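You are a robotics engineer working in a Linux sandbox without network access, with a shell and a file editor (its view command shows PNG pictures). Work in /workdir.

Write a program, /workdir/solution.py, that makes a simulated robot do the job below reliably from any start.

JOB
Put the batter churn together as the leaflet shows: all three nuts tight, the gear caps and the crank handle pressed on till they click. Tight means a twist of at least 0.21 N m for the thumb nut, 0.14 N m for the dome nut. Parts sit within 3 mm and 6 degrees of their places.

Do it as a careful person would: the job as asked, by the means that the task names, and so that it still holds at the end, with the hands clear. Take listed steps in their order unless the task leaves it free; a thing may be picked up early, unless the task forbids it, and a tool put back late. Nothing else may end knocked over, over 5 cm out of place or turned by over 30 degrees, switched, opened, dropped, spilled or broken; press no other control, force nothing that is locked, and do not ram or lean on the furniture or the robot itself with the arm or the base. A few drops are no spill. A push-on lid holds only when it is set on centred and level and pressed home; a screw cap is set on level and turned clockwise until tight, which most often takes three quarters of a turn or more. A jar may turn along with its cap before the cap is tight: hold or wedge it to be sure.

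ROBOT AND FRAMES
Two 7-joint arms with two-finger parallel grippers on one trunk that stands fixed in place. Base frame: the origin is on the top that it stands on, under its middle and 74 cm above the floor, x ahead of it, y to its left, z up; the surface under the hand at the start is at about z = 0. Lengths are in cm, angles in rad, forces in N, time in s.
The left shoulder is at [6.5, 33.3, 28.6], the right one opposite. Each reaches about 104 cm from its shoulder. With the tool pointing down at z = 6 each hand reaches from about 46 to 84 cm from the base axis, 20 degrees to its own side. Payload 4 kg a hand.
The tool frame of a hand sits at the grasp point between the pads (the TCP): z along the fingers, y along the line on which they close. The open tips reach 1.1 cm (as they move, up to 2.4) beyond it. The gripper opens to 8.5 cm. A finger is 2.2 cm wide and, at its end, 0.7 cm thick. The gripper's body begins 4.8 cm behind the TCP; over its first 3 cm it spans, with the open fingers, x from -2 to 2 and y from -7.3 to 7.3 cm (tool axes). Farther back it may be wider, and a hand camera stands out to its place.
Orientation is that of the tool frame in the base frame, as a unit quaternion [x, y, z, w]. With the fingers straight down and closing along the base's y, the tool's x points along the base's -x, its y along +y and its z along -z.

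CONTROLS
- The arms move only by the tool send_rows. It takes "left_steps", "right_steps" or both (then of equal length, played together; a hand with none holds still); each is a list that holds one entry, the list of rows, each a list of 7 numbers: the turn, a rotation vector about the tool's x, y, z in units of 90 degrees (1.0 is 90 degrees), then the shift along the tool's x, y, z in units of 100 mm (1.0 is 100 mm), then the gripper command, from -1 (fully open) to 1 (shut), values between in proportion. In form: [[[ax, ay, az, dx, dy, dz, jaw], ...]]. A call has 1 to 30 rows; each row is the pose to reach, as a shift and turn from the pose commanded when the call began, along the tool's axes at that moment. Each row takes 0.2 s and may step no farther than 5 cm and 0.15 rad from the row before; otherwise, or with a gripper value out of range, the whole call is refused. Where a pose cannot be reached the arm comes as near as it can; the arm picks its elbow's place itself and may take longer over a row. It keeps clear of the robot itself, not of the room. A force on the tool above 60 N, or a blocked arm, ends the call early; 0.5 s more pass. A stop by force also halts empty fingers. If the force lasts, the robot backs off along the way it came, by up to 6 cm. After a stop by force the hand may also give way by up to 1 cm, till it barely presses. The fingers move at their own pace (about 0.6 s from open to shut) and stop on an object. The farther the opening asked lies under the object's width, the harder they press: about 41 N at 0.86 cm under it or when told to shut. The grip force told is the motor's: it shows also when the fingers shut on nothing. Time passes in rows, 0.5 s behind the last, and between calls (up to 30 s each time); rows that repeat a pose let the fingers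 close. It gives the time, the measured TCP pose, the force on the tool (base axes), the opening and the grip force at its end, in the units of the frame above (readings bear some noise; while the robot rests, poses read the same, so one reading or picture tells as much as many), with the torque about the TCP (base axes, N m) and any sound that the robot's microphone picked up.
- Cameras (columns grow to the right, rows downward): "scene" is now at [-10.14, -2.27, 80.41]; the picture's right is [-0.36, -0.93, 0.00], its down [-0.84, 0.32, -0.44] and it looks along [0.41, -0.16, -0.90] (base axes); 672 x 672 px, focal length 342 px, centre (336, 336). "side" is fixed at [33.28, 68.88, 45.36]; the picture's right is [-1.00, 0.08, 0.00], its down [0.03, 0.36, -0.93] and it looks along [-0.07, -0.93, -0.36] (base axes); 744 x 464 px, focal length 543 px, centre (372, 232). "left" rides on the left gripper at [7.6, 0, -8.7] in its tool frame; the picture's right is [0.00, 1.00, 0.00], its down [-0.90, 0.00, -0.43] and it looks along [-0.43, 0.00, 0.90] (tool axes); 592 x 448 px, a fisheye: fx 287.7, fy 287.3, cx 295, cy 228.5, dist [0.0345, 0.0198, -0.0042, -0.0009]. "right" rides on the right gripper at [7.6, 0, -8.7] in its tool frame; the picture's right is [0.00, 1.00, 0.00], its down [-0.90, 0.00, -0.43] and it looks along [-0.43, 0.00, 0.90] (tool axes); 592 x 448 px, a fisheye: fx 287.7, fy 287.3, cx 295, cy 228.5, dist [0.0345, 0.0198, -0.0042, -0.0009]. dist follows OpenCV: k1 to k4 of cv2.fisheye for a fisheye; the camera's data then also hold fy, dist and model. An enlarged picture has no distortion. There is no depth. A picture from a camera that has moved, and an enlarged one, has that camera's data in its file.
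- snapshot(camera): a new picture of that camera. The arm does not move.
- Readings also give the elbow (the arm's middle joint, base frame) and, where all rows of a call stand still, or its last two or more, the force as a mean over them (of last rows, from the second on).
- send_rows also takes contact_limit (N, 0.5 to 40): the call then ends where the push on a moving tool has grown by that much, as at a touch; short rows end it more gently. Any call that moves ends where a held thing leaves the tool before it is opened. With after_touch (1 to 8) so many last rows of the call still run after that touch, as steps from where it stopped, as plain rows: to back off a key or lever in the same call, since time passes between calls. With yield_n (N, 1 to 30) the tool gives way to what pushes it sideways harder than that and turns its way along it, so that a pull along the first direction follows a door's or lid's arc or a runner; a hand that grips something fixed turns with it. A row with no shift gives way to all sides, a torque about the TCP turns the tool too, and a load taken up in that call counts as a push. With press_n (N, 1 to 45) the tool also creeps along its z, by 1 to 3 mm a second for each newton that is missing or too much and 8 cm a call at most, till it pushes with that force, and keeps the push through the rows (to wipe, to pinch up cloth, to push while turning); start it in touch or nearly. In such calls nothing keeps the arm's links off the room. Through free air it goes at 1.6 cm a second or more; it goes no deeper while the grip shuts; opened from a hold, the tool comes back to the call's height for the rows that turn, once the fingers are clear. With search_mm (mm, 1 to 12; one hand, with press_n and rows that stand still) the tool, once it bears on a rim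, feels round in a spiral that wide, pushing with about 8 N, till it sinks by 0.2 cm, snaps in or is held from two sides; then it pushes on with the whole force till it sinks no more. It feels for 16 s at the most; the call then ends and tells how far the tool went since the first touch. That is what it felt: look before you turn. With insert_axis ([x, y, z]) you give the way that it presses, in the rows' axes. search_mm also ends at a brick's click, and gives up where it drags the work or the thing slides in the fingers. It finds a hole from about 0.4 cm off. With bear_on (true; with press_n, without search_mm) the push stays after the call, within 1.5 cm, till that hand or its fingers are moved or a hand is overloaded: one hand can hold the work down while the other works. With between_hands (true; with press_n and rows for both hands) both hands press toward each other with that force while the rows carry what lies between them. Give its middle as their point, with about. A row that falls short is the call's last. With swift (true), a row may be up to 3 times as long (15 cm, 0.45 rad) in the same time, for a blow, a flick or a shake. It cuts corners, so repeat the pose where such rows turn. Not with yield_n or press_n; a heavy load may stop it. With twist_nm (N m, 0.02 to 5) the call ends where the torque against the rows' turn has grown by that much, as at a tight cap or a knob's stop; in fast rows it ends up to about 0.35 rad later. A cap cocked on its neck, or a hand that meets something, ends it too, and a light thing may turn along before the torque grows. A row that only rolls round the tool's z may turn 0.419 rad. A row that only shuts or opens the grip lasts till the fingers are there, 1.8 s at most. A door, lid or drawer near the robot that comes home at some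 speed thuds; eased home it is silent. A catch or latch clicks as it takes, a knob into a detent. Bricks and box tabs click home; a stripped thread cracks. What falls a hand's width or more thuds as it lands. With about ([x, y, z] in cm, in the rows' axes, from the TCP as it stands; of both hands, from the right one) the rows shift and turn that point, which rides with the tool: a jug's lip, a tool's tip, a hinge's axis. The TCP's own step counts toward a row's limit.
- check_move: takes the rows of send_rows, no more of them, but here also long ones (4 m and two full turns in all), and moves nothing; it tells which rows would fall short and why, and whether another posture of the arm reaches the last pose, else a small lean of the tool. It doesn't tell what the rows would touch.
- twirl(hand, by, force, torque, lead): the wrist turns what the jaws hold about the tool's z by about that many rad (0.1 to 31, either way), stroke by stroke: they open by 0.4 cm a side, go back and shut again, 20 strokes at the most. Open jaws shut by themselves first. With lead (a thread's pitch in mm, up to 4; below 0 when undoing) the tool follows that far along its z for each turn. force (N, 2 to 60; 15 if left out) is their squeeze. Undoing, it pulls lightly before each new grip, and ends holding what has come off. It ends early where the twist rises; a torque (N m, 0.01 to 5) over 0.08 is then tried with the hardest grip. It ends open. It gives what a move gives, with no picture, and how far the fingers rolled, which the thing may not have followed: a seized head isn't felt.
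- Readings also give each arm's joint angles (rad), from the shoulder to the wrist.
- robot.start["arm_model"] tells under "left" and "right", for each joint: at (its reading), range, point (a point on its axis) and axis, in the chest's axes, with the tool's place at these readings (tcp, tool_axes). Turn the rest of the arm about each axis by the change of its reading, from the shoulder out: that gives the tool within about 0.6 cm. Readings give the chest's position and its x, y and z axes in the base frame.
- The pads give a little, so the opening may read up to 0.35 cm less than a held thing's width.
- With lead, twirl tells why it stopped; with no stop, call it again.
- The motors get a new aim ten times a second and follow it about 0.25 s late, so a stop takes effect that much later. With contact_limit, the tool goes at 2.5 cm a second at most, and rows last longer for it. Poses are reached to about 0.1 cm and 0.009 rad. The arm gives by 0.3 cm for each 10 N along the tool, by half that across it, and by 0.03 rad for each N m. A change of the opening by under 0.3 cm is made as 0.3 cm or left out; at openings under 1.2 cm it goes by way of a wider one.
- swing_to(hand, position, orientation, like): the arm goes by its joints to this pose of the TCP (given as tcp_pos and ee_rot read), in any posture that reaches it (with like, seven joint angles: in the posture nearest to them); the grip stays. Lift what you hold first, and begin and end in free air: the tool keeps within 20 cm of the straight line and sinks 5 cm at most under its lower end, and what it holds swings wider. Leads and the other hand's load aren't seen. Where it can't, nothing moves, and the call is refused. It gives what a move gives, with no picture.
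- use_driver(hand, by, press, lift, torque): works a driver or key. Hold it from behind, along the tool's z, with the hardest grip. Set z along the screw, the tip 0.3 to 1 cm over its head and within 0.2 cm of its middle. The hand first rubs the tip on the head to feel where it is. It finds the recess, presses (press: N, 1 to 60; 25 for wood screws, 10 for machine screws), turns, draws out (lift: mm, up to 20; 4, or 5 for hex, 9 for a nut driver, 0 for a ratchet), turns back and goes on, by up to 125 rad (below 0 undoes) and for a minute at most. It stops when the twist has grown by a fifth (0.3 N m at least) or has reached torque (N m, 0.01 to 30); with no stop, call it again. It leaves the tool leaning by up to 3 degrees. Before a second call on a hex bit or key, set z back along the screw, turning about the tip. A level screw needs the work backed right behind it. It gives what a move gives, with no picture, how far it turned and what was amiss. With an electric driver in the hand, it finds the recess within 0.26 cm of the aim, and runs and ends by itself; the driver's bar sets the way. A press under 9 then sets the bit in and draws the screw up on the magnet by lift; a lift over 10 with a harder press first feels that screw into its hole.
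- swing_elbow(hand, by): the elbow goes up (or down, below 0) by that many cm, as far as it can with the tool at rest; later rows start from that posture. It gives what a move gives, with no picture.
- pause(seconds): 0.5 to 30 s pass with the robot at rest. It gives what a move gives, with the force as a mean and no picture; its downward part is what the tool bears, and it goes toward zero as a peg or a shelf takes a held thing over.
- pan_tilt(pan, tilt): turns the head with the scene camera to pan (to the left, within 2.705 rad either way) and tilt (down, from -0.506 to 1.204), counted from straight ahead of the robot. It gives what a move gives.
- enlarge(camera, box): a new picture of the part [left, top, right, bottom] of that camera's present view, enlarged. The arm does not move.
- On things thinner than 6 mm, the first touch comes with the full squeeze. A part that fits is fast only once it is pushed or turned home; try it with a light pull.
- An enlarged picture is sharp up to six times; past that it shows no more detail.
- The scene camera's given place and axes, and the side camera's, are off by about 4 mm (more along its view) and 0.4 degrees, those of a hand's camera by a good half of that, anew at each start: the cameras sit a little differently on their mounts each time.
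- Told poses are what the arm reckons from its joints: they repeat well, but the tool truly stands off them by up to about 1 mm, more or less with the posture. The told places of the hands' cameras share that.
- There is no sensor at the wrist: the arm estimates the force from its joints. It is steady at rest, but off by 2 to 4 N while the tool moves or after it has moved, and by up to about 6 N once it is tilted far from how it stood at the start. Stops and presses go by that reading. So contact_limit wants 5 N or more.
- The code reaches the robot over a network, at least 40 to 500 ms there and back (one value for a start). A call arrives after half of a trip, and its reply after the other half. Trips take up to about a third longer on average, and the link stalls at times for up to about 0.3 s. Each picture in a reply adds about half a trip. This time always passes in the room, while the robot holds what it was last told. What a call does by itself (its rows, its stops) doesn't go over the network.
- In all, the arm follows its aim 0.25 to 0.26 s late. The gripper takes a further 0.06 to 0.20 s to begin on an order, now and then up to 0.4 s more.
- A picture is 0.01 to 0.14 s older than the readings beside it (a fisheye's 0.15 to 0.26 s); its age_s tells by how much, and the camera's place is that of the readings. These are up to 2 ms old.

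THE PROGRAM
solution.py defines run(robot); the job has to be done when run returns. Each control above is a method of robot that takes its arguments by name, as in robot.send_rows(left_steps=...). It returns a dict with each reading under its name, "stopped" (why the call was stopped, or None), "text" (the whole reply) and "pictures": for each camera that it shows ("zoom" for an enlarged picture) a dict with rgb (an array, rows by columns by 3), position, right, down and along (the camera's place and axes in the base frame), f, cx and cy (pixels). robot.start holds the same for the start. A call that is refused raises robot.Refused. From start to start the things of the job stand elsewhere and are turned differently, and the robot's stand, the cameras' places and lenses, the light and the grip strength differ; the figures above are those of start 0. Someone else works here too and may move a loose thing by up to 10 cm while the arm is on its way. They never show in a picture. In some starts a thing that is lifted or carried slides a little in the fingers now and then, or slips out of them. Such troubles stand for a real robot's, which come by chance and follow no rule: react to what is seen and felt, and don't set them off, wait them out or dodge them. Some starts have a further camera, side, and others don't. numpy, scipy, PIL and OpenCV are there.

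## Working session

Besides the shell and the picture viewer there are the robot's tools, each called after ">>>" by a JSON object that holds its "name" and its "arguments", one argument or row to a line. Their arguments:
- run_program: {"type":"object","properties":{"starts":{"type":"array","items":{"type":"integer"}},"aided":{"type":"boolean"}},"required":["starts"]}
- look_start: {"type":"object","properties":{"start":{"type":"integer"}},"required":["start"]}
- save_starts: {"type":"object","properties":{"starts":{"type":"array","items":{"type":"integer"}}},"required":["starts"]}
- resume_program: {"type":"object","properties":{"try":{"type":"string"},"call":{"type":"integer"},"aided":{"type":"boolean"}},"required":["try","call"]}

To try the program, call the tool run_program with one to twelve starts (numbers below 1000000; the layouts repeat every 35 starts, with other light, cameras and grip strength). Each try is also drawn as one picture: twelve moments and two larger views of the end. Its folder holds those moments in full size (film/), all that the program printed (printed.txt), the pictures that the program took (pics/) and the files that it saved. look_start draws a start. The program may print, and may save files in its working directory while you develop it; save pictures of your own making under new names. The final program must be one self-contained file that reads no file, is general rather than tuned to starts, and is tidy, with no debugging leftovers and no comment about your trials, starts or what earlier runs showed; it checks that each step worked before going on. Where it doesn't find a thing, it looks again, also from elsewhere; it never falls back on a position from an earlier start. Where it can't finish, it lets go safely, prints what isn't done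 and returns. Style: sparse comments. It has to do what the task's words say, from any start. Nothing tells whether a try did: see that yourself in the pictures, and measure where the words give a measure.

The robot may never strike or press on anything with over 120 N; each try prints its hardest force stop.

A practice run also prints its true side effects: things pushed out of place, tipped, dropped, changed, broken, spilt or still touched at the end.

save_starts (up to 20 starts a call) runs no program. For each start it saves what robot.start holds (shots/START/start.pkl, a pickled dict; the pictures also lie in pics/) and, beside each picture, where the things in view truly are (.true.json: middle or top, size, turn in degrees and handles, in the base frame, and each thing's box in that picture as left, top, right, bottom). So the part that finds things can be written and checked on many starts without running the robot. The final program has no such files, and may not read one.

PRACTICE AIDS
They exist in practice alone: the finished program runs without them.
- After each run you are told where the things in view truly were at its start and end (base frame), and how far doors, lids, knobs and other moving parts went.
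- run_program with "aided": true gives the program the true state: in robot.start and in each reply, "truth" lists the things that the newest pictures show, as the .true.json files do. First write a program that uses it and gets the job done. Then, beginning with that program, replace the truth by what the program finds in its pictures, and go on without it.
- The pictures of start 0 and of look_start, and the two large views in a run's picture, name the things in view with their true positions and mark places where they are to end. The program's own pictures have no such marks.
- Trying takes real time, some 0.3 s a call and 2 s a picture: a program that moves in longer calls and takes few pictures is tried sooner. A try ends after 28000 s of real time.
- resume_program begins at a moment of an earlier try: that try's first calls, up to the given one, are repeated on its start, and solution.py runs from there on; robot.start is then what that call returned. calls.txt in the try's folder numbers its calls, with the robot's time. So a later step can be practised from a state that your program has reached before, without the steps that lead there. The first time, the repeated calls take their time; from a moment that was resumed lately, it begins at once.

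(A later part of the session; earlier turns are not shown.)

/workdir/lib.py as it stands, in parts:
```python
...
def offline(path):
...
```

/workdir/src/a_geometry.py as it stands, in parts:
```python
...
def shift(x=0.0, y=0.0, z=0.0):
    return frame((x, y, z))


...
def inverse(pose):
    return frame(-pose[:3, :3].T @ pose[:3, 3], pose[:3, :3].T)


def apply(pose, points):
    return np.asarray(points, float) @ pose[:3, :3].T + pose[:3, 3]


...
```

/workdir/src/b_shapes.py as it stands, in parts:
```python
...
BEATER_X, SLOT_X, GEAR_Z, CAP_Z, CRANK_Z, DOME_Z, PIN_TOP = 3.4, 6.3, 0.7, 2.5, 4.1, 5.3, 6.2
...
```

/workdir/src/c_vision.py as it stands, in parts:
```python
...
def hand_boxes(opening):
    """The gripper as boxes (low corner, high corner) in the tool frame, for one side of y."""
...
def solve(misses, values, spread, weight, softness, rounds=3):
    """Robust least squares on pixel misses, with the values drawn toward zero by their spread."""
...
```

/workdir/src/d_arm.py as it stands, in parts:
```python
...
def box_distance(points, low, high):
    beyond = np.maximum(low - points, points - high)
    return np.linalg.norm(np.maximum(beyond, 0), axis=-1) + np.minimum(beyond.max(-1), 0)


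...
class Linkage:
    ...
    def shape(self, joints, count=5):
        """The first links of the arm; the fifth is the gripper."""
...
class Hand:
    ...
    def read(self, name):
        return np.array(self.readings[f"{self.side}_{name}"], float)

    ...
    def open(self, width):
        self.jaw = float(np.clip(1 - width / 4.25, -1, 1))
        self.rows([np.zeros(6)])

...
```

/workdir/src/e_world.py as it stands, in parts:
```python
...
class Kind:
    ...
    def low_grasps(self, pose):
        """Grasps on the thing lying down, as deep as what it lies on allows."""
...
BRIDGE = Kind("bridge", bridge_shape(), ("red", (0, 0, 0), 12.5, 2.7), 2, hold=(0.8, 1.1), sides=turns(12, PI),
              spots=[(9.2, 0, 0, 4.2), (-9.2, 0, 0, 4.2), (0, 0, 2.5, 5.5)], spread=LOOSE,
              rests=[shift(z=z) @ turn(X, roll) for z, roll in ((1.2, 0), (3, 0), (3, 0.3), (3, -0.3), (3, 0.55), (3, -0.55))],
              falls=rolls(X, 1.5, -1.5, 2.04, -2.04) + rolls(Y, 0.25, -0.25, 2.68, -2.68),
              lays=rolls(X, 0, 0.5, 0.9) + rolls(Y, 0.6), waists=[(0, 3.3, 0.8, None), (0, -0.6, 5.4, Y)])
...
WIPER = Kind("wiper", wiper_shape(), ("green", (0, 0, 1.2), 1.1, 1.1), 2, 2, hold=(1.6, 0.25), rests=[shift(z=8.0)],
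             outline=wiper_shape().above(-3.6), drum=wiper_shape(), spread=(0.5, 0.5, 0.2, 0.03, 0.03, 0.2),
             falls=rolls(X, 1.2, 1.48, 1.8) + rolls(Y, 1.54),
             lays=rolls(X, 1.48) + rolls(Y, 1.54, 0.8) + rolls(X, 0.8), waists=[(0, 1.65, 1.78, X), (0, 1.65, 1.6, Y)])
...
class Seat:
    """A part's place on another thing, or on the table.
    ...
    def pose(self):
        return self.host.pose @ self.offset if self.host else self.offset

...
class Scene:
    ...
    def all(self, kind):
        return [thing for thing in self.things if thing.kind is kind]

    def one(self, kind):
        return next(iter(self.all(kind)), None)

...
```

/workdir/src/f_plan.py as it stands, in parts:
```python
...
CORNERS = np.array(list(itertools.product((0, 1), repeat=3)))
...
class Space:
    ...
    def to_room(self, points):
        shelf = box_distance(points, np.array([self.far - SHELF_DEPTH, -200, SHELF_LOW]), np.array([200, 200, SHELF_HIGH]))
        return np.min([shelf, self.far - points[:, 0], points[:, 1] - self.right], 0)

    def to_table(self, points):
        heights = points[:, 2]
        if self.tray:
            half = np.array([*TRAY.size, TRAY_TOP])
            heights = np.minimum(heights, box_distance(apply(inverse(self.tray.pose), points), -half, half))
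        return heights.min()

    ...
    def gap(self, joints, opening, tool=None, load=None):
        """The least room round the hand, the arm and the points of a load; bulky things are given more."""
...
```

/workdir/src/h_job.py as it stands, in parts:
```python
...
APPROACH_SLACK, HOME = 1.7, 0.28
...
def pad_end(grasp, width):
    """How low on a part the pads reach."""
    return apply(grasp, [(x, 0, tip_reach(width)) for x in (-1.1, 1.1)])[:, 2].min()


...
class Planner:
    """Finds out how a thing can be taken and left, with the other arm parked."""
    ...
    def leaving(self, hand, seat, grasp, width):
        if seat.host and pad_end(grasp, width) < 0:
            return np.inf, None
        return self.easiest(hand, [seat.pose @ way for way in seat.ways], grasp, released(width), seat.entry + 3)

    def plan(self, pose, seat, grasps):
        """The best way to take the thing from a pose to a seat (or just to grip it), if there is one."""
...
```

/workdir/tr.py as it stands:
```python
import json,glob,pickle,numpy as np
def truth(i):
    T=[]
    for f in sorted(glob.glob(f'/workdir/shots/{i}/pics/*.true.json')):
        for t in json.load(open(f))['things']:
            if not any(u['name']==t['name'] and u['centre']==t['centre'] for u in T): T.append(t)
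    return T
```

>>> {"name": "run_program", "arguments": {
  "starts": [45,48,53,36,37,41,42,47,50,39],
  "aided": true
}}

```text
start 45: the program ran to its end; ended at 1827 s after 633 calls; force stops 0; side effects: none; picture: runs/025_start45/film.png
truly, at the start (base frame, cm): churn foot middle [31.1, -17.6, 6.3], turned 47.0 degrees; steel mixing bowl middle [35.7, 18.3, 3.8], turned 90.0 degrees; churn bridge middle [15.5, 19.0, 5.2], turned 87.0 degrees; wire beater middle [53.9, -62.5, 1.8], turned -18.0 degrees; bowl wiper middle [44.0, -58.3, 5.3], turned -80.0 degrees; small gear middle [17.8, -44.6, 1.3], turned -80.0 degrees; wire beater middle [42.9, -52.2, 6.6], turned -80.0 degrees; bowl wiper middle [45.0, -63.7, 5.3], turned -80.0 degrees; small gear middle [18.7, -50.1, 1.3], turned -80.0 degrees; large gear middle [27.9, -54.5, 2.7], turned -80.0 degrees; crank arm middle [27.2, -63.7, 1.7], turned -80.0 degrees; gear cap middle [23.0, -43.7, 1.1], turned -80.0 degrees; thumb nut middle [19.7, -55.6, 1.0], turned -80.0 degrees; gear cap middle [23.9, -48.6, 1.1], turned -80.0 degrees; thumb nut middle [20.7, -61.4, 1.0], turned -80.0 degrees; crank handle middle [21.7, -66.9, 2.2], turned -80.0 degrees
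truly, at the end (base frame, cm): churn foot middle [31.1, -17.6, 6.3], turned 47.0 degrees; steel mixing bowl middle [31.2, -17.7, 5.2], turned 75.0 degrees; churn bridge middle [31.1, -17.6, 13.9], turned 47.0 degrees; wire beater middle [53.9, -62.5, 1.8], turned -18.0 degrees; bowl wiper middle [35.5, -13.0, 8.9], turned 45.0 degrees; small gear middle [17.8, -44.6, 1.3], turned -80.0 degrees; wire beater middle [42.9, -52.2, 6.6], turned -80.0 degrees; bowl wiper middle [46.6, -70.6, 0.8], turned -91.0 degrees; small gear middle [18.7, -50.1, 1.3], turned -80.0 degrees; large gear middle [27.9, -54.5, 2.7], turned -80.0 degrees; crank arm middle [27.2, -63.7, 1.7], turned -80.0 degrees; gear cap middle [23.0, -43.7, 1.1], turned -80.0 degrees; thumb nut middle [38.5, -9.7, 12.0], turned -57.0 degrees; gear cap middle [23.9, -48.6, 1.1], turned -80.0 degrees; thumb nut middle [23.8, -25.5, 12.0], turned -52.0 degrees; crank handle middle [21.7, -66.9, 2.2], turned -80.0 degrees
Trouble: the wiper has slipped out of the fingers
Trouble: the wiper seems to lie where no hand can take it
Trouble: the wiper seems to lie where no hand can take it
Trouble: the wiper seems to lie where no hand can take it
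Trouble: the wiper seems to lie where no hand can take it
Trouble: the wiper seems to lie where no hand can take it
Trouble: the wiper seems to lie where no hand can take it
Trouble: the wiper seems to lie where no hand can take it
Trouble: the wiper seems to lie where no hand can take it
Trouble: the wiper seems to lie where no hand can take it
Trouble: the wiper seems to lie where no hand can take it
Trouble: the wiper seems to lie where no hand can take it
Trouble: the wiper seems to lie where no hand can take it
Stopped, as it went wrong 12 times. Not done: wipers, beaters, small gears, gear caps, large gear, crank arm, dome nut, crank handle.

start 48: the program ran to its end; ended at 2105 s after 586 calls; force stops 0; side effects: none; picture: runs/025_start48/film.png
truly, at the start (base frame, cm): churn foot middle [36.8, 7.4, 6.3], turned 174.0 degrees; steel mixing bowl middle [42.4, 44.8, 3.8], turned -77.0 degrees; churn bridge middle [19.5, 34.6, 4.4], turned 63.0 degrees; wire beater middle [44.0, -42.2, 1.6], turned -104.0 degrees; bowl wiper middle [45.4, -21.4, 5.3], turned -93.0 degrees; small gear middle [25.5, -6.9, 1.3], turned -91.0 degrees; wire beater middle [60.5, -19.8, 1.7], turned -49.0 degrees; bowl wiper middle [45.1, -26.8, 5.3], turned -93.0 degrees; small gear middle [25.3, -12.5, 1.3], turned -91.0 degrees; large gear middle [33.5, -18.6, 2.7], turned -91.0 degrees; crank arm middle [31.0, -27.5, 1.7], turned -91.0 degrees; gear cap middle [30.8, -7.1, 1.1], turned -91.0 degrees; thumb nut middle [25.2, -18.1, 1.0], turned -91.0 degrees; gear cap middle [30.7, -12.1, 1.1], turned -91.0 degrees; thumb nut middle [25.1, -23.9, 1.0], turned -91.0 degrees; crank handle middle [25.0, -29.5, 2.2], turned -91.0 degrees
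truly, at the end (base frame, cm): churn foot middle [36.8, 7.4, 6.3], turned 174.0 degrees; steel mixing bowl middle [36.8, 7.4, 5.2], turned -153.0 degrees; churn bridge middle [36.8, 7.4, 13.9], turned 174.0 degrees; wire beater middle [44.0, -42.2, 1.6], turned -104.0 degrees; bowl wiper middle [39.9, -16.6, 0.6], turned 10.0 degrees; small gear middle [25.5, -6.9, 1.3], turned -91.0 degrees; wire beater middle [60.5, -19.8, 1.7], turned -49.0 degrees; bowl wiper middle [30.5, 8.0, 8.9], turned 174.0 degrees; small gear middle [25.3, -12.5, 1.3], turned -91.0 degrees; large gear middle [33.5, -18.6, 2.7], turned -91.0 degrees; crank arm middle [31.0, -27.5, 1.7], turned -91.0 degrees; gear cap middle [30.8, -7.1, 1.1], turned -91.0 degrees; thumb nut middle [26.1, 8.5, 12.0], turned -156.0 degrees; gear cap middle [30.7, -12.1, 1.1], turned -91.0 degrees; thumb nut middle [47.6, 6.4, 12.0], turned -120.0 degrees; crank handle middle [25.0, -29.5, 2.2], turned -91.0 degrees
Trouble: the bowl has slipped out of the fingers
Trouble: the wiper has slipped out of the fingers
Trouble: the wiper seems to lie where no hand can take it
Trouble: the wiper seems to lie where no hand can take it
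Trouble: the wiper seems to lie where no hand can take it
Trouble: the wiper seems to lie where no hand can take it
Trouble: the wiper seems to lie where no hand can take it
Trouble: the wiper seems to lie where no hand can take it
Trouble: the wiper seems to lie where no hand can take it
Trouble: the wiper seems to lie where no hand can take it
Trouble: the wiper seems to lie where no hand can take it
Trouble: the wiper seems to lie where no hand can take it
Trouble: the wiper seems to lie where no hand can take it
Trouble: the wiper seems to lie where no hand can take it
Stopped, as it went wrong 12 times. Not done: wipers, beaters, small gears, gear caps, large gear, crank arm, dome nut, crank handle.

start 53: the program ran to its end; ended at 3820 s after 1337 calls; force stops 0; side effects: none; picture: runs/025_start53/film.png
truly, at the start (base frame, cm): churn foot middle [33.4, -20.5, 6.3], turned -90.0 degrees; steel mixing bowl middle [42.1, 9.6, 3.8], turned -70.0 degrees; churn bridge middle [14.3, 4.9, 5.3], turned -113.0 degrees; wire beater middle [46.2, -19.6, 1.6], turned -129.0 degrees; bowl wiper middle [46.0, -54.6, 5.3], turned -90.0 degrees; small gear middle [23.1, -42.7, 1.3], turned -79.0 degrees; wire beater middle [58.9, -55.4, 1.6], turned -43.0 degrees; bowl wiper middle [45.9, -60.1, 5.3], turned -90.0 degrees; small gear middle [24.2, -48.2, 1.3], turned -79.0 degrees; large gear middle [33.5, -52.4, 2.7], turned -79.0 degrees; crank arm middle [33.0, -61.5, 1.7], turned -79.0 degrees; gear cap middle [28.3, -41.7, 1.1], turned -79.0 degrees; thumb nut middle [25.3, -53.7, 1.0], turned -79.0 degrees; gear cap middle [29.3, -46.6, 1.1], turned -79.0 degrees; thumb nut middle [26.4, -59.4, 1.0], turned -79.0 degrees; crank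 handle middle [27.5, -64.9, 2.2], turned -79.0 degrees
truly, at the end (base frame, cm): churn foot middle [33.4, -20.5, 6.3], turned -90.0 degrees; steel mixing bowl middle [33.4, -20.5, 5.2], turned -94.0 degrees; churn bridge middle [33.5, -20.5, 13.9], turned 90.0 degrees; wire beater middle [33.4, -17.1, 8.5], turned 14.0 degrees; bowl wiper middle [33.4, -14.3, 8.9], turned 90.0 degrees; small gear middle [33.4, -17.1, 13.0], turned -76.0 degrees; wire beater middle [33.5, -24.0, 8.5], turned 91.0 degrees; bowl wiper middle [33.5, -26.9, 8.9], turned 90.0 degrees; small gear middle [33.5, -24.0, 13.0], turned 0.0 degrees; large gear middle [33.5, -20.5, 14.4], turned 0.0 degrees; crank arm middle [33.6, -17.8, 16.7], turned 88.0 degrees; gear cap middle [33.5, -24.0, 14.6], turned -91.0 degrees; thumb nut middle [33.4, -9.7, 12.0], turned -11.0 degrees; gear cap middle [33.4, -17.1, 14.6], turned -20.0 degrees; thumb nut middle [33.4, -31.3, 12.0], turned -159.0 degrees; crank handle middle [46.8, -3.6, 1.8], turned 1.0 degrees
Trouble: the bridge has shifted in the fingers
Trouble: the bridge has shifted in the fingers
Trouble: the bridge has shifted in the fingers
Trouble: the thumb nut has slipped out of the fingers
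Trouble: the thumb nut has slipped out of the fingers
Trouble: the small gear is not where it was
Trouble: the crank arm has slipped out of the fingers
Trouble: the crank arm lies otherwise
Trouble: the crank arm has something in the way of the fingers
Trouble: the dome nut has slipped out of the fingers
Trouble: the dome nut seems to lie where no hand can take it
Trouble: the dome nut is not where it was
Trouble: the dome nut is not where it was
Trouble: the dome nut seems to lie where no hand can take it
Trouble: the dome nut is not where it was
Trouble: the crank handle has slipped out of the fingers
Trouble: the foot does not show where it was
Trouble: the crank handle has shifted in the fingers
Trouble: the crank handle is not where it was
Trouble: the crank handle is not where it was
Trouble: the crank handle is not where it was
Trouble: the crank handle is not where it was
Trouble: the crank handle is not where it was
Trouble: the crank handle has moved
Trouble: the crank handle is not where it was
Trouble: the crank handle is not where it was
Trouble: the crank handle is not where it was
Stopped, as it went wrong 12 times. Not done: crank handle.

start 36: the program ran to its end; ended at 2304 s after 580 calls; force stops 0; side effects: none; picture: runs/025_start36/film.png
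truly, at the start (base frame, cm): churn foot middle [20.9, 15.5, 6.3], turned 88.0 degrees; steel mixing bowl middle [37.0, 41.3, 3.8], turned -93.0 degrees; churn bridge middle [12.3, 46.0, 4.0], turned -170.0 degrees; wire beater middle [39.5, 14.4, 1.8], turned 67.0 degrees; bowl wiper middle [41.9, -19.8, 5.3], turned -93.0 degrees; small gear middle [22.9, -9.0, 1.3], turned -89.0 degrees; wire beater middle [41.8, 3.1, 1.8], turned 105.0 degrees; bowl wiper middle [41.6, -25.3, 5.3], turned -93.0 degrees; small gear middle [23.0, -14.6, 1.3], turned -89.0 degrees; large gear middle [31.4, -20.4, 2.7], turned -89.0 degrees; crank arm middle [29.2, -29.4, 1.7], turned -89.0 degrees; gear cap middle [28.2, -9.0, 1.1], turned -89.0 degrees; thumb nut middle [23.1, -20.2, 1.0], turned -89.0 degrees; gear cap middle [28.3, -14.0, 1.1], turned -89.0 degrees; thumb nut middle [23.2, -26.0, 1.0], turned -89.0 degrees; crank handle middle [23.2, -31.6, 2.2], turned -89.0 degrees
truly, at the end (base frame, cm): churn foot middle [20.9, 15.5, 6.3], turned 88.0 degrees; steel mixing bowl middle [21.0, 15.5, 5.2], turned 122.0 degrees; churn bridge middle [20.8, 15.6, 13.9], turned 88.0 degrees; wire beater middle [39.5, 14.4, 1.8], turned 67.0 degrees; bowl wiper middle [27.1, -12.5, 1.2], turned 169.0 degrees; small gear middle [22.9, -9.0, 1.3], turned -89.0 degrees; wire beater middle [41.8, 3.1, 1.8], turned 105.0 degrees; bowl wiper middle [20.6, 9.2, 8.9], turned 88.0 degrees; small gear middle [23.0, -14.6, 1.3], turned -89.0 degrees; large gear middle [31.4, -20.4, 2.7], turned -89.0 degrees; crank arm middle [29.2, -29.4, 1.7], turned -89.0 degrees; gear cap middle [28.2, -9.0, 1.1], turned -89.0 degrees; thumb nut middle [20.5, 4.7, 12.0], turned -151.0 degrees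; gear cap middle [27.9, -16.4, 1.1], turned -54.0 degrees; thumb nut middle [21.3, 26.3, 12.0], turned 64.0 degrees; crank handle middle [23.2, -31.6, 2.2], turned -89.0 degrees
Trouble: the bowl has slipped out of the fingers
Trouble: the bridge has slipped out of the fingers
Trouble: the thumb nut has slipped out of the fingers
Trouble: the wiper has slipped out of the fingers
Trouble: the wiper seems to lie where no hand can take it
Trouble: the wiper seems to lie where no hand can take it
Trouble: the wiper seems to lie where no hand can take it
Trouble: the wiper seems to lie where no hand can take it
Trouble: the wiper seems to lie where no hand can take it
Trouble: the wiper seems to lie where no hand can take it
Trouble: the wiper seems to lie where no hand can take it
Trouble: the wiper seems to lie where no hand can take it
Trouble: the wiper seems to lie where no hand can take it
Trouble: the wiper seems to lie where no hand can take it
Trouble: the wiper seems to lie where no hand can take it
Trouble: the wiper seems to lie where no hand can take it
Stopped, as it went wrong 12 times. Not done: wipers, beaters, small gears, gear caps, large gear, crank arm, dome nut, crank handle.

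start 37: the program ran to its end; ended at 1941 s after 718 calls; force stops 0; side effects: none; picture: runs/025_start37/film.png
truly, at the start (base frame, cm): churn foot middle [29.5, 14.5, 6.3], turned 12.0 degrees; steel mixing bowl middle [41.5, 36.9, 3.8], turned -99.0 degrees; churn bridge middle [18.0, 40.5, 4.7], turned -77.0 degrees; wire beater middle [52.3, -16.8, 1.6], turned 145.0 degrees; bowl wiper middle [46.0, -28.1, 5.3], turned -77.0 degrees; small gear middle [24.4, -1.3, 1.3], turned -96.0 degrees; wire beater middle [46.7, -4.7, 1.8], turned -110.0 degrees; bowl wiper middle [47.2, -33.5, 5.3], turned -77.0 degrees; small gear middle [23.8, -6.9, 1.3], turned -96.0 degrees; large gear middle [31.4, -13.7, 2.7], turned -96.0 degrees; crank arm middle [28.2, -22.3, 1.7], turned -96.0 degrees; gear cap middle [29.7, -1.9, 1.1], turned -96.0 degrees; thumb nut middle [23.2, -12.5, 1.0], turned -96.0 degrees; gear cap middle [29.1, -6.9, 1.1], turned -96.0 degrees; thumb nut middle [22.6, -18.3, 1.0], turned -96.0 degrees; crank handle middle [22.0, -23.8, 2.2], turned -96.0 degrees
truly, at the end (base frame, cm): churn foot middle [29.5, 14.5, 6.3], turned 12.0 degrees; steel mixing bowl middle [29.6, 14.5, 5.2], turned -146.0 degrees; churn bridge middle [29.5, 14.5, 13.9], turned -168.0 degrees; wire beater middle [52.3, -16.8, 1.6], turned 145.0 degrees; bowl wiper middle [42.1, -28.4, 0.6], turned 16.0 degrees; small gear middle [24.4, -1.3, 1.3], turned -96.0 degrees; wire beater middle [46.7, -4.7, 1.8], turned -110.0 degrees; bowl wiper middle [35.7, 15.8, 8.9], turned 13.0 degrees; small gear middle [23.8, -6.9, 1.3], turned -96.0 degrees; large gear middle [31.4, -13.7, 2.7], turned -96.0 degrees; crank arm middle [28.2,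 -22.3, 1.7], turned -96.0 degrees; gear cap middle [29.7, -1.9, 1.1], turned -96.0 degrees; thumb nut middle [40.1, 16.8, 12.0], turned -88.0 degrees; gear cap middle [29.1, -6.9, 1.1], turned -96.0 degrees; thumb nut middle [19.0, 12.3, 12.0], turned -132.0 degrees; crank handle middle [22.0, -23.8, 2.2], turned -96.0 degrees
Trouble: the wiper has slipped out of the fingers
Trouble: the wiper seems to lie where no hand can take it
Trouble: the wiper seems to lie where no hand can take it
Trouble: the wiper seems to lie where no hand can take it
Trouble: the wiper seems to lie where no hand can take it
Trouble: the wiper seems to lie where no hand can take it
Trouble: the wiper seems to lie where no hand can take it
Trouble: the wiper seems to lie where no hand can take it
Trouble: the wiper is not where it was
Trouble: the wiper is not where it was
Trouble: the wiper seems to lie where no hand can take it
Trouble: the wiper seems to lie where no hand can take it
Stopped, as it went wrong 12 times. Not done: wipers, beaters, small gears, gear caps, large gear, crank arm, dome nut, crank handle.

start 41: the program ran to its end; ended at 2513 s after 1038 calls; force stops 0; side effects: none; picture: runs/025_start41/film.png
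truly, at the start (base frame, cm): churn foot middle [32.7, 2.0, 6.3], turned -15.0 degrees; steel mixing bowl middle [49.2, 32.1, 3.8], turned 66.0 degrees; churn bridge middle [23.7, 27.5, 5.3], turned -111.0 degrees; wire beater middle [8.9, -18.4, 1.6], turned 64.0 degrees; bowl wiper middle [40.3, -28.0, 5.3], turned -80.0 degrees; small gear middle [19.5, -16.8, 1.3], turned -97.0 degrees; wire beater middle [56.2, -27.2, 1.6], turned -40.0 degrees; bowl wiper middle [41.3, -33.4, 5.3], turned -80.0 degrees; small gear middle [18.8, -22.3, 1.3], turned -97.0 degrees; large gear middle [26.3, -29.2, 2.7], turned -97.0 degrees; crank arm middle [22.9, -37.8, 1.7], turned -97.0 degrees; gear cap middle [24.8, -17.5, 1.1], turned -97.0 degrees; thumb nut middle [18.1, -27.9, 1.0], turned -97.0 degrees; gear cap middle [24.2, -22.4, 1.1], turned -97.0 degrees; thumb nut middle [17.4, -33.6, 1.0], turned -97.0 degrees; crank handle middle [16.7, -39.2, 2.2], turned -97.0 degrees
truly, at the end (base frame, cm): churn foot middle [32.7, 2.1, 6.3], turned -15.0 degrees; steel mixing bowl middle [32.7, 2.0, 5.2], turned 16.0 degrees; churn bridge middle [32.8, 2.1, 13.9], turned 165.0 degrees; wire beater middle [36.1, 1.2, 8.5], turned -120.0 degrees; bowl wiper middle [26.7, 3.8, 8.9], turned -14.0 degrees; small gear middle [36.1, 1.2, 13.0], turned -30.0 degrees; wire beater middle [29.5, 2.9, 8.5], turned -151.0 degrees; bowl wiper middle [38.9, 0.5, 8.9], turned -15.0 degrees; small gear middle [29.5, 2.9, 13.0], turned -61.0 degrees; large gear middle [32.8, 2.1, 14.4], turned -14.0 degrees; crank arm middle [35.4, 1.5, 16.6], turned -14.0 degrees; gear cap middle [29.5, 2.9, 14.6], turned -79.0 degrees; thumb nut middle [43.2, -0.7, 12.0], turned -136.0 degrees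; gear cap middle [36.1, 1.2, 14.6], turned -62.0 degrees; thumb nut middle [22.3, 4.8, 12.0], turned -83.0 degrees; crank handle middle [16.1, -39.7, 2.2], turned -97.0 degrees
Trouble: the beater has slipped out of the fingers
Trouble: the gear cap has slipped out of the fingers
Trouble: the large gear has slipped out of the fingers
Trouble: the dome nut is not where it was
Trouble: the dome nut has slipped out of the fingers
Trouble: the dome nut seems to lie where no hand can take it
Trouble: the dome nut is not where it was
Trouble: the dome nut is not where it was
Trouble: the dome nut seems to lie where no hand can take it
Trouble: the dome nut seems to lie where no hand can take it
Trouble: the dome nut is not where it was
Trouble: the dome nut is not where it was
Trouble: the dome nut is not where it was
Trouble: the dome nut is not where it was
Trouble: the dome nut is not where it was
Stopped, as it went wrong 12 times. Not done: dome nut, crank handle.

start 42: the program ran to its end; ended at 2616 s after 926 calls; force stops 0; side effects: none; picture: runs/025_start42/film.png
truly, at the start (base frame, cm): churn foot middle [30.0, 4.5, 6.3], turned -6.0 degrees; steel mixing bowl middle [39.6, 40.1, 3.8], turned -114.0 degrees; churn bridge middle [20.1, 43.8, 5.3], turned 91.0 degrees; wire beater middle [47.5, -7.8, 4.2], turned -167.0 degrees; bowl wiper middle [46.4, -25.6, 5.3], turned -90.0 degrees; small gear middle [27.6, -10.0, 1.3], turned -90.0 degrees; wire beater middle [42.4, -40.9, 1.6], turned -79.0 degrees; bowl wiper middle [46.4, -31.1, 5.3], turned -90.0 degrees; small gear middle [27.6, -15.6, 1.3], turned -90.0 degrees; large gear middle [35.9, -21.5, 2.7], turned -90.0 degrees; crank arm middle [33.6, -30.4, 1.7],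 turned -90.0 degrees; gear cap middle [32.9, -10.0, 1.1], turned -90.0 degrees; thumb nut middle [27.6, -21.2, 1.0], turned -90.0 degrees; gear cap middle [32.9, -15.0, 1.1], turned -90.0 degrees; thumb nut middle [27.6, -27.0, 1.0], turned -90.0 degrees; crank handle middle [27.6, -32.6, 2.2], turned -90.0 degrees
truly, at the end (base frame, cm): churn foot middle [30.0, 4.5, 6.3], turned -6.0 degrees; steel mixing bowl middle [30.0, 4.4, 5.2], turned -176.0 degrees; churn bridge middle [29.9, 4.5, 13.9], turned -6.0 degrees; wire beater middle [33.3, 4.2, 8.5], turned -52.0 degrees; bowl wiper middle [36.2, 3.8, 8.9], turned 174.0 degrees; small gear middle [26.6, 4.9, 13.0], turned -47.0 degrees; wire beater middle [26.6, 4.9, 8.5], turned -47.0 degrees; bowl wiper middle [23.6, 5.2, 8.9], turned 174.0 degrees; small gear middle [33.2, 4.2, 13.0], turned -52.0 degrees; large gear middle [29.9, 4.5, 14.4], turned 175.0 degrees; crank arm middle [27.3, 4.8, 16.7], turned 173.0 degrees; gear cap middle [33.3, 4.2, 14.6], turned -67.0 degrees; thumb nut middle [40.7, 3.4, 12.0], turned -105.0 degrees; gear cap middle [26.6, 4.9, 14.6], turned -43.0 degrees; thumb nut middle [19.2, 5.6, 12.0], turned -58.0 degrees; crank handle middle [24.0, 5.2, 18.1], turned -98.0 degrees
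Trouble: the bridge is not where it was
Trouble: the bridge has slipped out of the fingers
Trouble: the bridge has shifted in the fingers
Trouble: the beater has slipped out of the fingers
Trouble: the large gear is not where it was
Trouble: the large gear has slipped out of the fingers
Trouble: the dome nut has slipped out of the fingers
The churn is assembled.

start 47: the program ran to its end; ended at 2358 s after 959 calls; force stops 0; side effects: none; picture: runs/025_start47/film.png
truly, at the start (base frame, cm): churn foot middle [37.1, 9.7, 6.3], turned -107.0 degrees; steel mixing bowl middle [43.4, 36.1, 3.8], turned -103.0 degrees; churn bridge middle [18.0, 19.0, 3.7], turned 78.0 degrees; wire beater middle [58.0, -35.9, 1.6], turned 167.0 degrees; bowl wiper middle [46.4, -24.0, 5.3], turned -90.0 degrees; small gear middle [27.6, -10.0, 1.3], turned -90.0 degrees; wire beater middle [11.1, -12.3, 1.6], turned -176.0 degrees; bowl wiper middle [46.4, -29.5, 5.3], turned -90.0 degrees; small gear middle [27.6, -15.6, 1.3], turned -90.0 degrees; large gear middle [35.9, -21.5, 2.7], turned -90.0 degrees; crank arm middle [33.6, -30.4, 1.7], turned -90.0 degrees; gear cap middle [32.9, -10.0, 1.1], turned -90.0 degrees; thumb nut middle [27.6, -21.2, 1.0], turned -90.0 degrees; gear cap middle [32.9, -15.0, 1.1], turned -90.0 degrees; thumb nut middle [27.6, -27.0, 1.0], turned -90.0 degrees; crank handle middle [27.6, -32.6, 2.2], turned -90.0 degrees
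truly, at the end (base frame, cm): churn foot middle [37.1, 9.7, 6.3], turned -107.0 degrees; steel mixing bowl middle [37.1, 9.6, 5.2], turned -123.0 degrees; churn bridge middle [37.1, 9.7, 13.9], turned 72.0 degrees; wire beater middle [36.1, 6.5, 8.5], turned -153.0 degrees; bowl wiper middle [39.0, 15.7, 8.9], turned -108.0 degrees; small gear middle [36.1, 6.5, 13.0], turned -63.0 degrees; wire beater middle [38.2, 13.0, 8.5], turned -63.0 degrees; bowl wiper middle [35.3, 3.7, 8.9], turned 73.0 degrees; small gear middle [38.2, 13.0, 13.0], turned -63.0 degrees; large gear middle [37.1, 9.6, 14.4], turned -17.0 degrees; crank arm middle [36.4, 7.1, 16.7], turned -107.0 degrees; gear cap middle [38.2, 13.0, 14.6], turned -77.0 degrees; thumb nut middle [40.3, 20.0, 12.0], turned -58.0 degrees; gear cap middle [36.1, 6.5, 14.6], turned -53.0 degrees; thumb nut middle [33.8, -0.6, 12.0], turned -87.0 degrees; crank handle middle [35.4, 3.9, 18.1], turned 110.0 degrees
Trouble: the wiper has slipped out of the fingers
Trouble: the small gear has slipped out of the fingers
Trouble: the gear cap has slipped out of the fingers
Trouble: the dome nut is not where it was
Trouble: the crank handle has moved
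Trouble: the crank handle has slipped out of the fingers
The churn is assembled.

start 50: the program ran to its end; ended at 2448 s after 1011 calls; force stops 0; side effects: none; picture: runs/025_start50/film.png
truly, at the start (base frame, cm): churn foot middle [35.2, -4.9, 6.3], turned -92.0 degrees; steel mixing bowl middle [41.3, 22.1, 3.8], turned -83.0 degrees; churn bridge middle [16.4, 14.0, 5.3], turned -122.0 degrees; wire beater middle [47.7, -4.6, 1.8], turned -7.0 degrees; bowl wiper middle [47.8, -41.5, 5.3], turned -82.0 degrees; small gear middle [25.7, -27.6, 1.3], turned -87.0 degrees; wire beater middle [43.6, -18.1, 1.8], turned 99.0 degrees; bowl wiper middle [48.5, -47.0, 5.3], turned -82.0 degrees; small gear middle [26.0, -33.2, 1.3], turned -87.0 degrees; large gear middle [34.6, -38.6, 2.7], turned -87.0 degrees; crank arm middle [32.8, -47.6, 1.7], turned -87.0 degrees; gear cap middle [31.0, -27.3, 1.1], turned -87.0 degrees; thumb nut middle [26.3, -38.8, 1.0], turned -87.0 degrees; gear cap middle [31.2, -32.3, 1.1], turned -87.0 degrees; thumb nut middle [26.6, -44.5, 1.0], turned -87.0 degrees; crank handle middle [26.9, -50.1, 2.2], turned -87.0 degrees
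truly, at the end (base frame, cm): churn foot middle [35.2, -4.9, 6.3], turned -92.0 degrees; steel mixing bowl middle [35.2, -5.0, 5.2], turned -88.0 degrees; churn bridge middle [35.2, -4.9, 13.9], turned -92.0 degrees; wire beater middle [35.4, -1.5, 8.5], turned 87.0 degrees; bowl wiper middle [34.9, -11.2, 8.9], turned 87.0 degrees; small gear middle [35.4, -1.5, 13.0], turned -93.0 degrees; wire beater middle [35.1, -8.3, 8.5], turned -137.0 degrees; bowl wiper middle [35.5, 1.4, 8.9], turned 87.0 degrees; small gear middle [35.1, -8.3, 13.0], turned -137.0 degrees; large gear middle [35.2, -4.9, 14.4], turned -3.0 degrees; crank arm middle [35.4, -2.3, 16.7], turned 85.0 degrees; gear cap middle [35.4, -1.5, 14.6], turned -44.0 degrees; thumb nut middle [34.8, -15.7, 12.0], turned -54.0 degrees; gear cap middle [35.1, -8.3, 14.6], turned -114.0 degrees; thumb nut middle [35.6, 5.9, 12.0], turned -100.0 degrees; crank handle middle [35.6, 1.0, 18.1], turned 38.0 degrees
Trouble: the thumb nut has slipped out of the fingers
Trouble: the beater has slipped out of the fingers
Trouble: the small gear has slipped out of the fingers
Trouble: the small gear has shifted in the fingers
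Trouble: the small gear has shifted in the fingers
Trouble: the small gear has shifted in the fingers
Trouble: the dome nut has slipped out of the fingers
Trouble: the crank handle has slipped out of the fingers
The churn is assembled.

start 39: the program ran to its end; ended at 2406 s after 976 calls; force stops 0; side effects: none; picture: runs/025_start39/film.png
truly, at the start (base frame, cm): churn foot middle [26.5, 6.7, 6.3], turned 11.0 degrees; steel mixing bowl middle [44.6, 44.7, 3.8], turned -69.0 degrees; churn bridge middle [21.1, 33.0, 3.7], turned 88.0 degrees; wire beater middle [48.1, 22.8, 1.8], turned 127.0 degrees; bowl wiper middle [45.3, -29.3, 5.3], turned -90.0 degrees; small gear middle [24.7, -13.0, 1.3], turned -102.0 degrees; wire beater middle [59.9, -21.6, 1.6], turned 161.0 degrees; bowl wiper middle [45.3, -34.8, 5.3], turned -90.0 degrees; small gear middle [23.5, -18.5, 1.3], turned -102.0 degrees; large gear middle [30.4, -25.9, 2.7], turned -102.0 degrees; crank arm middle [26.4, -34.2, 1.7], turned -102.0 degrees; gear cap middle [29.9, -14.1, 1.1], turned -102.0 degrees; thumb nut middle [22.4, -23.9, 1.0], turned -102.0 degrees; gear cap middle [28.8, -19.0, 1.1], turned -102.0 degrees; thumb nut middle [21.2, -29.6, 1.0], turned -102.0 degrees; crank handle middle [20.0, -35.1, 2.2], turned -102.0 degrees
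truly, at the end (base frame, cm): churn foot middle [26.5, 6.7, 6.3], turned 11.0 degrees; steel mixing bowl middle [26.5, 6.7, 5.2], turned -146.0 degrees; churn bridge middle [26.4, 6.7, 13.9], turned 11.0 degrees; wire beater middle [23.1, 6.1, 8.5], turned 44.0 degrees; bowl wiper middle [32.6, 8.0, 8.9], turned -169.0 degrees; small gear middle [23.1, 6.1, 13.0], turned -135.0 degrees; wire beater middle [29.8, 7.3, 8.5], turned -34.0 degrees; bowl wiper middle [20.3, 5.5, 8.9], turned 11.0 degrees; small gear middle [29.9, 7.3, 13.0], turned -34.0 degrees; large gear middle [26.4, 6.7, 14.4], turned -80.0 degrees; crank arm middle [29.1, 7.2, 16.7], turned 9.0 degrees; gear cap middle [23.1, 6.1, 14.6], turned -42.0 degrees; thumb nut middle [15.9, 4.7, 12.0], turned -150.0 degrees; gear cap middle [29.8, 7.3, 14.6], turned -62.0 degrees; thumb nut middle [37.1, 8.7, 12.0], turned -132.0 degrees; crank handle middle [32.3, 7.6, 18.1], turned -59.0 degrees
Trouble: the wiper does not go home
Trouble: the beater has slipped out of the fingers
Trouble: the large gear has slipped out of the fingers
Trouble: the crank arm has slipped out of the fingers
Trouble: the crank arm lies otherwise
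Trouble: the crank arm seems to lie where no hand can take it
Trouble: the crank arm has slipped out of the fingers
Trouble: the crank handle has slipped out of the fingers
The churn is assembled.
```

```bash
cd /workdir && for s in 45 48 36 37; do grep '^ FOUND wiper\|^TRUTH-MISS wiper' runs/025_start$s/log.txt | sed -n '1p;$p'; done; cat > p4.py <<'E'
exec(open('lib.py').read())
import time
for s in (45,48,36,37):
    w=offline(f'025_start{s}/ck_end.pkl'); br=w.scene.one(BRIDGE)
    t=next(t for t in w.scene.all(WIPER) if not t.fitted); print(s,t.pose.round(2)[:3].tolist())
    seat=Seat(br,shift(-SLOT_X,0,0.1),7.3,[(0,0,0,3)]); P=Planner(w,t)
    G=WIPER.low_grasps(t.pose); print(len(G),'grip',[round((P.plan(t.pose,None,[g]) or [99])[0],1) for g in G])
    print('leave',[round(min(P.leaving(h,seat,g.pose,g.width)[0] for h in w.hands),1) for g in G],[round(pad_end(*g),2) for g in G][:8])
E
python p4.py
```

```text
 FOUND wiper [ 44.  -58.3   5.2] 0.69 err [ 0.02 -0.02 -0.13] tilt 0/0 yaw 98/-80.0
 FOUND wiper [ 46.6 -70.6   0.8] 0.07 err [ 0.04 -0.05 -0.  ] tilt 90/88 yaw 170/-91.0
 FOUND wiper [ 45.2 -26.8   5.2] 0.8 err [ 0.08  0.01 -0.12] tilt 1/0 yaw 88/-93.0
 FOUND wiper [ 40.  -16.7   0.4] 0.07 err [ 0.07 -0.06 -0.23] tilt 86/85 yaw 10/10.0
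 FOUND wiper [ 41.6 -25.3   5.2] 0.65 err [-0.05  0.02 -0.11] tilt 1/0 yaw 83/-93.0
 FOUND wiper [ 27.1 -12.6   1.1] 0.06 err [ 0.05 -0.13 -0.09] tilt 92/88 yaw 178/169.0
 FOUND wiper [ 42.  -28.4   0.2] 0.7 err [-0.07  0.01 -0.38] tilt 77/85 yaw -165/16.0
 FOUND wiper [ 42.4 -28.6   1.5] 0.23 err [ 0.32 -0.17  0.91] tilt 95/85 yaw -160/16.0
45 [[-0.03, 1.0, -0.01, 46.61], [0.0, -0.01, -1.0, -73.36], [-1.0, -0.03, -0.0, 0.79]]
16 grip [99, 99, 99, 99, 99, 99, 99, 99, 99, 99, 99, 99, 99, 99, 99, 99]
leave [inf, inf, inf, inf, inf, inf, inf, inf, inf, inf, inf, inf, inf, inf, inf, inf] [np.float64(0.55), np.float64(0.96), np.float64(0.28), np.float64(1.24), np.float64(0.24), np.float64(1.47), np.float64(0.29), np.float64(1.65)]
48 [[0.98, 0.0, 0.18, 40.46], [0.18, 0.08, -0.98, -19.32], [-0.02, 1.0, 0.07, 0.57]]
16 grip [99, 99, 99, 99, 99, 99, 99, 99, 99, 99, 99, 99, 99, 99, 99, 99]
leave [inf, inf, inf, inf, np.float64(3.1), inf, np.float64(2.4), inf, inf, np.float64(2.6), inf, np.float64(2.3), inf, np.float64(1.8), inf, np.float64(1.2)] [np.float64(0.5), np.float64(0.9), np.float64(0.29), np.float64(1.19), np.float64(0.28), np.float64(1.42), np.float64(0.36), np.float64(1.59)]
36 [[-0.04, 0.19, 0.98, 29.81], [0.0, 0.98, -0.19, -13.16], [-1.0, -0.01, -0.04, 0.99]]
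16 grip [99, 99, 99, 99, 99, 99, 99, 99, 99, 99, 99, 99, 99, 99, 99, 99]
leave [inf, inf, inf, inf, inf, inf, inf, inf, inf, inf, inf, inf, inf, inf, inf, inf] [np.float64(0.58), np.float64(0.98), np.float64(0.28), np.float64(1.27), np.float64(0.22), np.float64(1.5), np.float64(0.26), np.float64(1.67)]
37 [[-0.94, -0.03, -0.34, 41.51], [-0.34, 0.07, 0.94, -26.02], [-0.0, 1.0, -0.08, 1.29]]
16 grip [99, 99, 99, 99, 99, 99, 99, 99, 99, 99, 99, 99, 99, 99, 99, 99]
leave [inf, inf, inf, inf, inf, inf, inf, inf, inf, np.float64(3.4), inf, np.float64(2.6), inf, np.float64(2.7), inf, np.float64(2.2)] [np.float64(0.61), np.float64(1.01), np.float64(0.28), np.float64(1.29), np.float64(0.2), np.float64(1.52), np.float64(0.23), np.float64(1.69)]
```

```bash
cd /workdir && cat > p5.py <<'E'
exec(open('lib.py').read())
def why(space,w,tool,opening,without):
    j=space.linkage.solve(tool)
    if j is None: return 'IK'
    boxes=hand_boxes(opening); o=[]
    for t in w.scene.things:
        if t in without: continue
        p=apply(inverse(tool)@t.pose,t.kind.shape.cloud); p[:,1]=abs(p[:,1]); d=box_distance(p[:,None],boxes[:,0],boxes[:,1])
        o.append((round(d.min(),2),t.kind.name[:6],int(d.min(0).argmin())))
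    c=np.where(CORNERS[:,None],boxes[:,1],boxes[:,0]).reshape(-1,3); c=apply(tool,np.r_[c,c*(1,-1,1)])
    o+=[(round(space.to_table(c)+0.3,2),'table',0),(round(space.to_room(c).min()-0.7,2),'room',0)]
    return f"{space.gap(j,opening,tool):.2f}:{min(o)[1]}{min(o)[2]}"
if __name__=='__main__':
  for s in (45,48,36,37):
    w=offline(f'025_start{s}/ck_end.pkl'); t=next(t for t in w.scene.all(WIPER) if not t.fitted); P=Planner(w,t)
    print(s,[why(P.spaces[w.right],w,t.pose@g.pose,g.width+APPROACH_SLACK,[t]) for g in WIPER.low_grasps(t.pose)],[(x.kind.name,x.score) for x in w.scene.things if not x.score])
E
python p5.py; python - <<'E'
from PIL import Image
import glob
ims=[]
for s in (45,48,36,37):
    f=sorted(glob.glob(f'/workdir/runs/025_start{s}/film/*'))
    print(len(f),f[-3:]); break
E
```

```text
45 ['-7.33:room0', '-3.65:room0', '-14.01:room0', '-0.49:room0', 'IK', '-0.37:rack5', 'IK', '-0.88:rack5', '-3.43:room0', '-14.01:room0', '-0.19:room0', 'IK', '-0.17:rack6', 'IK', '-0.78:rack6', 'IK'] []
48 ['-0.18:rack1', '-0.39:rack1', '-0.37:rack1', '-0.58:rack2', '-0.55:rack2', '-0.79:rack2', '-1.20:rack2', '-2.63:rack2', '-0.18:rack1', '-0.37:rack1', '-0.39:rack1', '-0.55:rack2', '-0.58:rack2', 'IK', '-0.79:rack2', 'IK'] []
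36 ['-0.38:dome n1', 'IK', '-0.37:dome n0', 'IK', '-0.49:dome n1', 'IK', '-0.59:dome n1', 'IK', '-0.38:dome n1', '-0.37:dome n0', '-0.37:dome n0', 'IK', 'IK', 'IK', 'IK', 'IK'] []
37 ['-0.71:rack1', '-0.70:rack1', '-0.71:rack1', '-0.60:rack1', '-0.61:rack1', '-2.23:rack1', '-0.73:rack2', 'IK', '-0.71:rack1', '-0.71:rack1', '-0.70:rack1', '-0.61:rack1', '-0.60:rack1', 'IK', '-2.23:rack6', 'IK'] []
12 ['/workdir/runs/025_start45/film/09_1359s.png', '/workdir/runs/025_start45/film/10_1590s.png', '/workdir/runs/025_start45/film/11_1827s.png']
```

```bash
cd /workdir && f() { awk -v p="$2" '$0~p{b=1} b&&/^=====|^TROUBLE|^ FOUND|^TRUTH|^far|^near|^grip|^held|^LEFT|^SLIDE/' runs/025_start$1/log.txt | sed 's/  */ /g; s/\[ /[/g; s/ grip \[.*//; s/0\.\([0-9]\)/.\1/g' | cut -c1-125 | head -$3; }; f 41 '===== dome' 42; echo; f 53 'CHAOS drop crank handle' 45
```

```text
===== dome nut left .39 lean .0 [28.98 -2.37 .92]
far dome nut 254 .29 64 [0. -.18 .01 -0. 0. -.19]
TROUBLE the dome nut is not where it was
 FOUND dome nut [29.1 -2.4 .9] .65 
===== dome nut left .51 lean .0 [29.07 -2.44 .91]
far dome nut 260 .35 64 [-.08 -.12 .01 -0. -0. .19]
near 261 .88 155 .84 [29. -2.56 .46] tilt .001
TRUTH 784 crank handle [16.7, -39.2, 2.2] -97.0 0 -> [16.1, -39.7, 2.2] -97.0 0
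grip 2.44
TRUTH CHAOS drop dome nut 3.6
TROUBLE the dome nut has slipped out of the fingers
 FOUND dome nut [34.5 -17.2 1.6] .6 
TROUBLE the dome nut seems to lie where no hand can take it
 FOUND dome nut [15.2 -16.6 1.2] .59 
===== stage dome nut left 5.95 .69 w 2.5 lean .8 lay .35 [15.19 -16.6 1.2 ] [21.31 -18. 1.43]
far dome nut 270 .45 85 [.11 .45 -.15 0. .04 0. ]
near 271 .23 197 .25 [14.03 -15.72 1.73] tilt 2.651
TROUBLE the dome nut is not where it was
 FOUND dome nut [-5.4 -24.5 1.1] .55 
===== stage dome nut left 4.81 .55 w 2.5 lean .0 lay 1.57 [-5.37 -24.49 1.07] [17.1 -12. 2.25]
far dome nut 309 .09 110 [.44 .27 -.89 -.03 .04 0. ]
TROUBLE the dome nut is not where it was
 FOUND dome nut [34.2 -17.5 1.3] .59 
TROUBLE the dome nut seems to lie where no hand can take it
 FOUND dome nut [52. -2.8 1.2] .67 
TROUBLE the dome nut seems to lie where no hand can take it
 FOUND dome nut [52.7 2. 1.4] .59 
===== stage dome nut right 7.71 .51 w 2.5 lean .26 lay 1.57 [52.7 2. 1.35] [45.64 15.64 2.25]
far dome nut 359 .48 115 [-.02 -.47 -.18 0. -.18 0. ]
near 360 .27 192 .13 [51.59 1.63 1.6 ] tilt 1.432
TROUBLE the dome nut is not where it was
 FOUND dome nut [53.5 18. 1.3] .55 
===== stage dome nut right 8.67 .62 w 2.5 lean .79 lay .0 [53.52 18.01 1.32] [45. 21. 1.]
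far dome nut 368 .2 71 [.1 -.1 .29 -0. .01 -0. ]
TROUBLE the dome nut is not where it was
 FOUND dome nut [42. 59.5 1.2] .62 
===== stage dome nut left 2.2 .77 w 2.5 lean .35 lay 1.57 [42.01 59.48 1.23] [5.1 33. 2.25]
far dome nut 371 .22 112 [-.32 -.43 .35 .04 -.19 0. ]
TROUBLE the dome nut is not where it was
 FOUND dome nut [53. 15.9 1.1] .65 
===== stage dome nut left 7.91 .67 w 2.5 lean .65 lay 1.57 [53.04 15.94 1.07] [45.9 15. 2.25]
far dome nut 400 .36 42 [.42 -.87 -.64 .02 .11 -0. ]

TRUTH CHAOS drop crank handle .9
LEFT 1084 crank handle [27.1, -65.9, 1.9] -47.0 66
TRUTH 1084 crank handle [27.2, -64.1, 7.6] -78.0 5 -> [27.1, -65.9, 1.9] -47.0 66
TROUBLE the crank handle has slipped out of the fingers
 FOUND crank handle [27.1 -65.9 1.8] .85 err [-.01 -.01 -.14] tilt 63/66 yaw -90/-47.0
===== crank handle right 4.01 lean 1.1 [27.09 -65.91 1.76]
far crank handle 395 .83 67 [-.14 .11 .01 0. .02 0. ]
near 396 .56 137 .85 [27.13 -64.28 1.2 ] tilt 1.135
TRUTH 1100 crank handle [27.1, -65.9, 1.9] -47.0 66 -> [27.2, -65.9, 1.9] -45.0 66
grip 2.48
held 397 [.73, .78, .82] 1 [-.25 -.53 .05 .02 .04 .09]
TROUBLE the foot does not show where it was
SLIDE 1111 crank handle [-.66 -.01 2.02] -> [-1.17 -15.17 26.39] at [46.8 -3. 1.9] 4.0 162
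SLIDE 1113 crank handle [-1.17 -15.17 26.39] -> [-.86 -14.68 26.56] at [46.8 -3.6 1.8] 1.0 180
held 404 [.06, .08, .15] 0 [0. .06 0. -0. 0. -.01]
TROUBLE the crank handle has shifted in the fingers
LEFT 1132 crank handle [46.8, -3.6, 1.8] 1.0 180
TRUTH-MISS crank handle [46.9 -2.6 .8] .74 err [.09 1.04 -.98] tilt 99/180 yaw 77/1.0
===== crank handle left 8.75 lean 1.13 [46.89 -2.56 .82]
far crank handle 408 .31 62 [-.15 .4 1.01 .1 .03 .01]
near 409 .33 131 .38 [46.78 -3.58 -1.15] tilt .001
TROUBLE the crank handle is not where it was
 FOUND crank handle [46.8 -3.6 1.6] .56 err [.01 -.01 -.24] tilt 74/180 yaw 117/1.0
===== crank handle right 3.2 lean .45 [46.81 -3.61 1.56]
far crank handle 416 .29 70 [.02 -.71 .23 -.07 -.1 -0. ]
TROUBLE the crank handle is not where it was
 FOUND crank handle [46.7 -3.6 2.1] .48 err [-.08 .01 .3 ] tilt 47/180 yaw -89/1.0
===== crank handle left 1.64 lean .45 [46.72 -3.59 2.1 ]
far crank handle 425 .35 75 [.11 .14 .21 .04 -.14 -0. ]
near 426 .28 130 .23 [46.46 -2.52 .9 ] tilt .673
TROUBLE the crank handle is not where it was
 FOUND crank handle [46.7 -3.6 2. ] .37 err [-.11 .05 .23] tilt 49/180 yaw 148/1.0
===== crank handle right 1.52 lean .15 [46.69 -3.55 2.03]
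far crank handle 435 .32 57 [-.59 -.03 -.37 -.02 0. -0. ]
near 436 .22 130 .12 [48.28 -4.75 1.06] tilt .847
TROUBLE the crank handle is not where it was
 FOUND crank handle [46.7 -3.5 2.3] .26 err [-.13 .05 .45] tilt 41/180 yaw -162/1.0
===== crank handle left 2.07 lean .4 [46.67 -3.55 2.25]
far crank handle 445 .35 77 [.17 .36 .41 .11 -.21 -.01]
near 446 .26 136 .16 [47.44 -3.66 1.31] tilt .486
TROUBLE the crank handle is not where it was
 FOUND crank handle [46.8 -3.7 1.8] .23 err [0. -.09 .01] tilt 47/180 yaw 90/1.0
===== crank handle right 1.78 lean .3 [46.8 -3.69 1.81]
far crank handle 455 .36 71 [.98 .57 .52 .04 -.07 0. ]
TROUBLE the crank handle has moved
```

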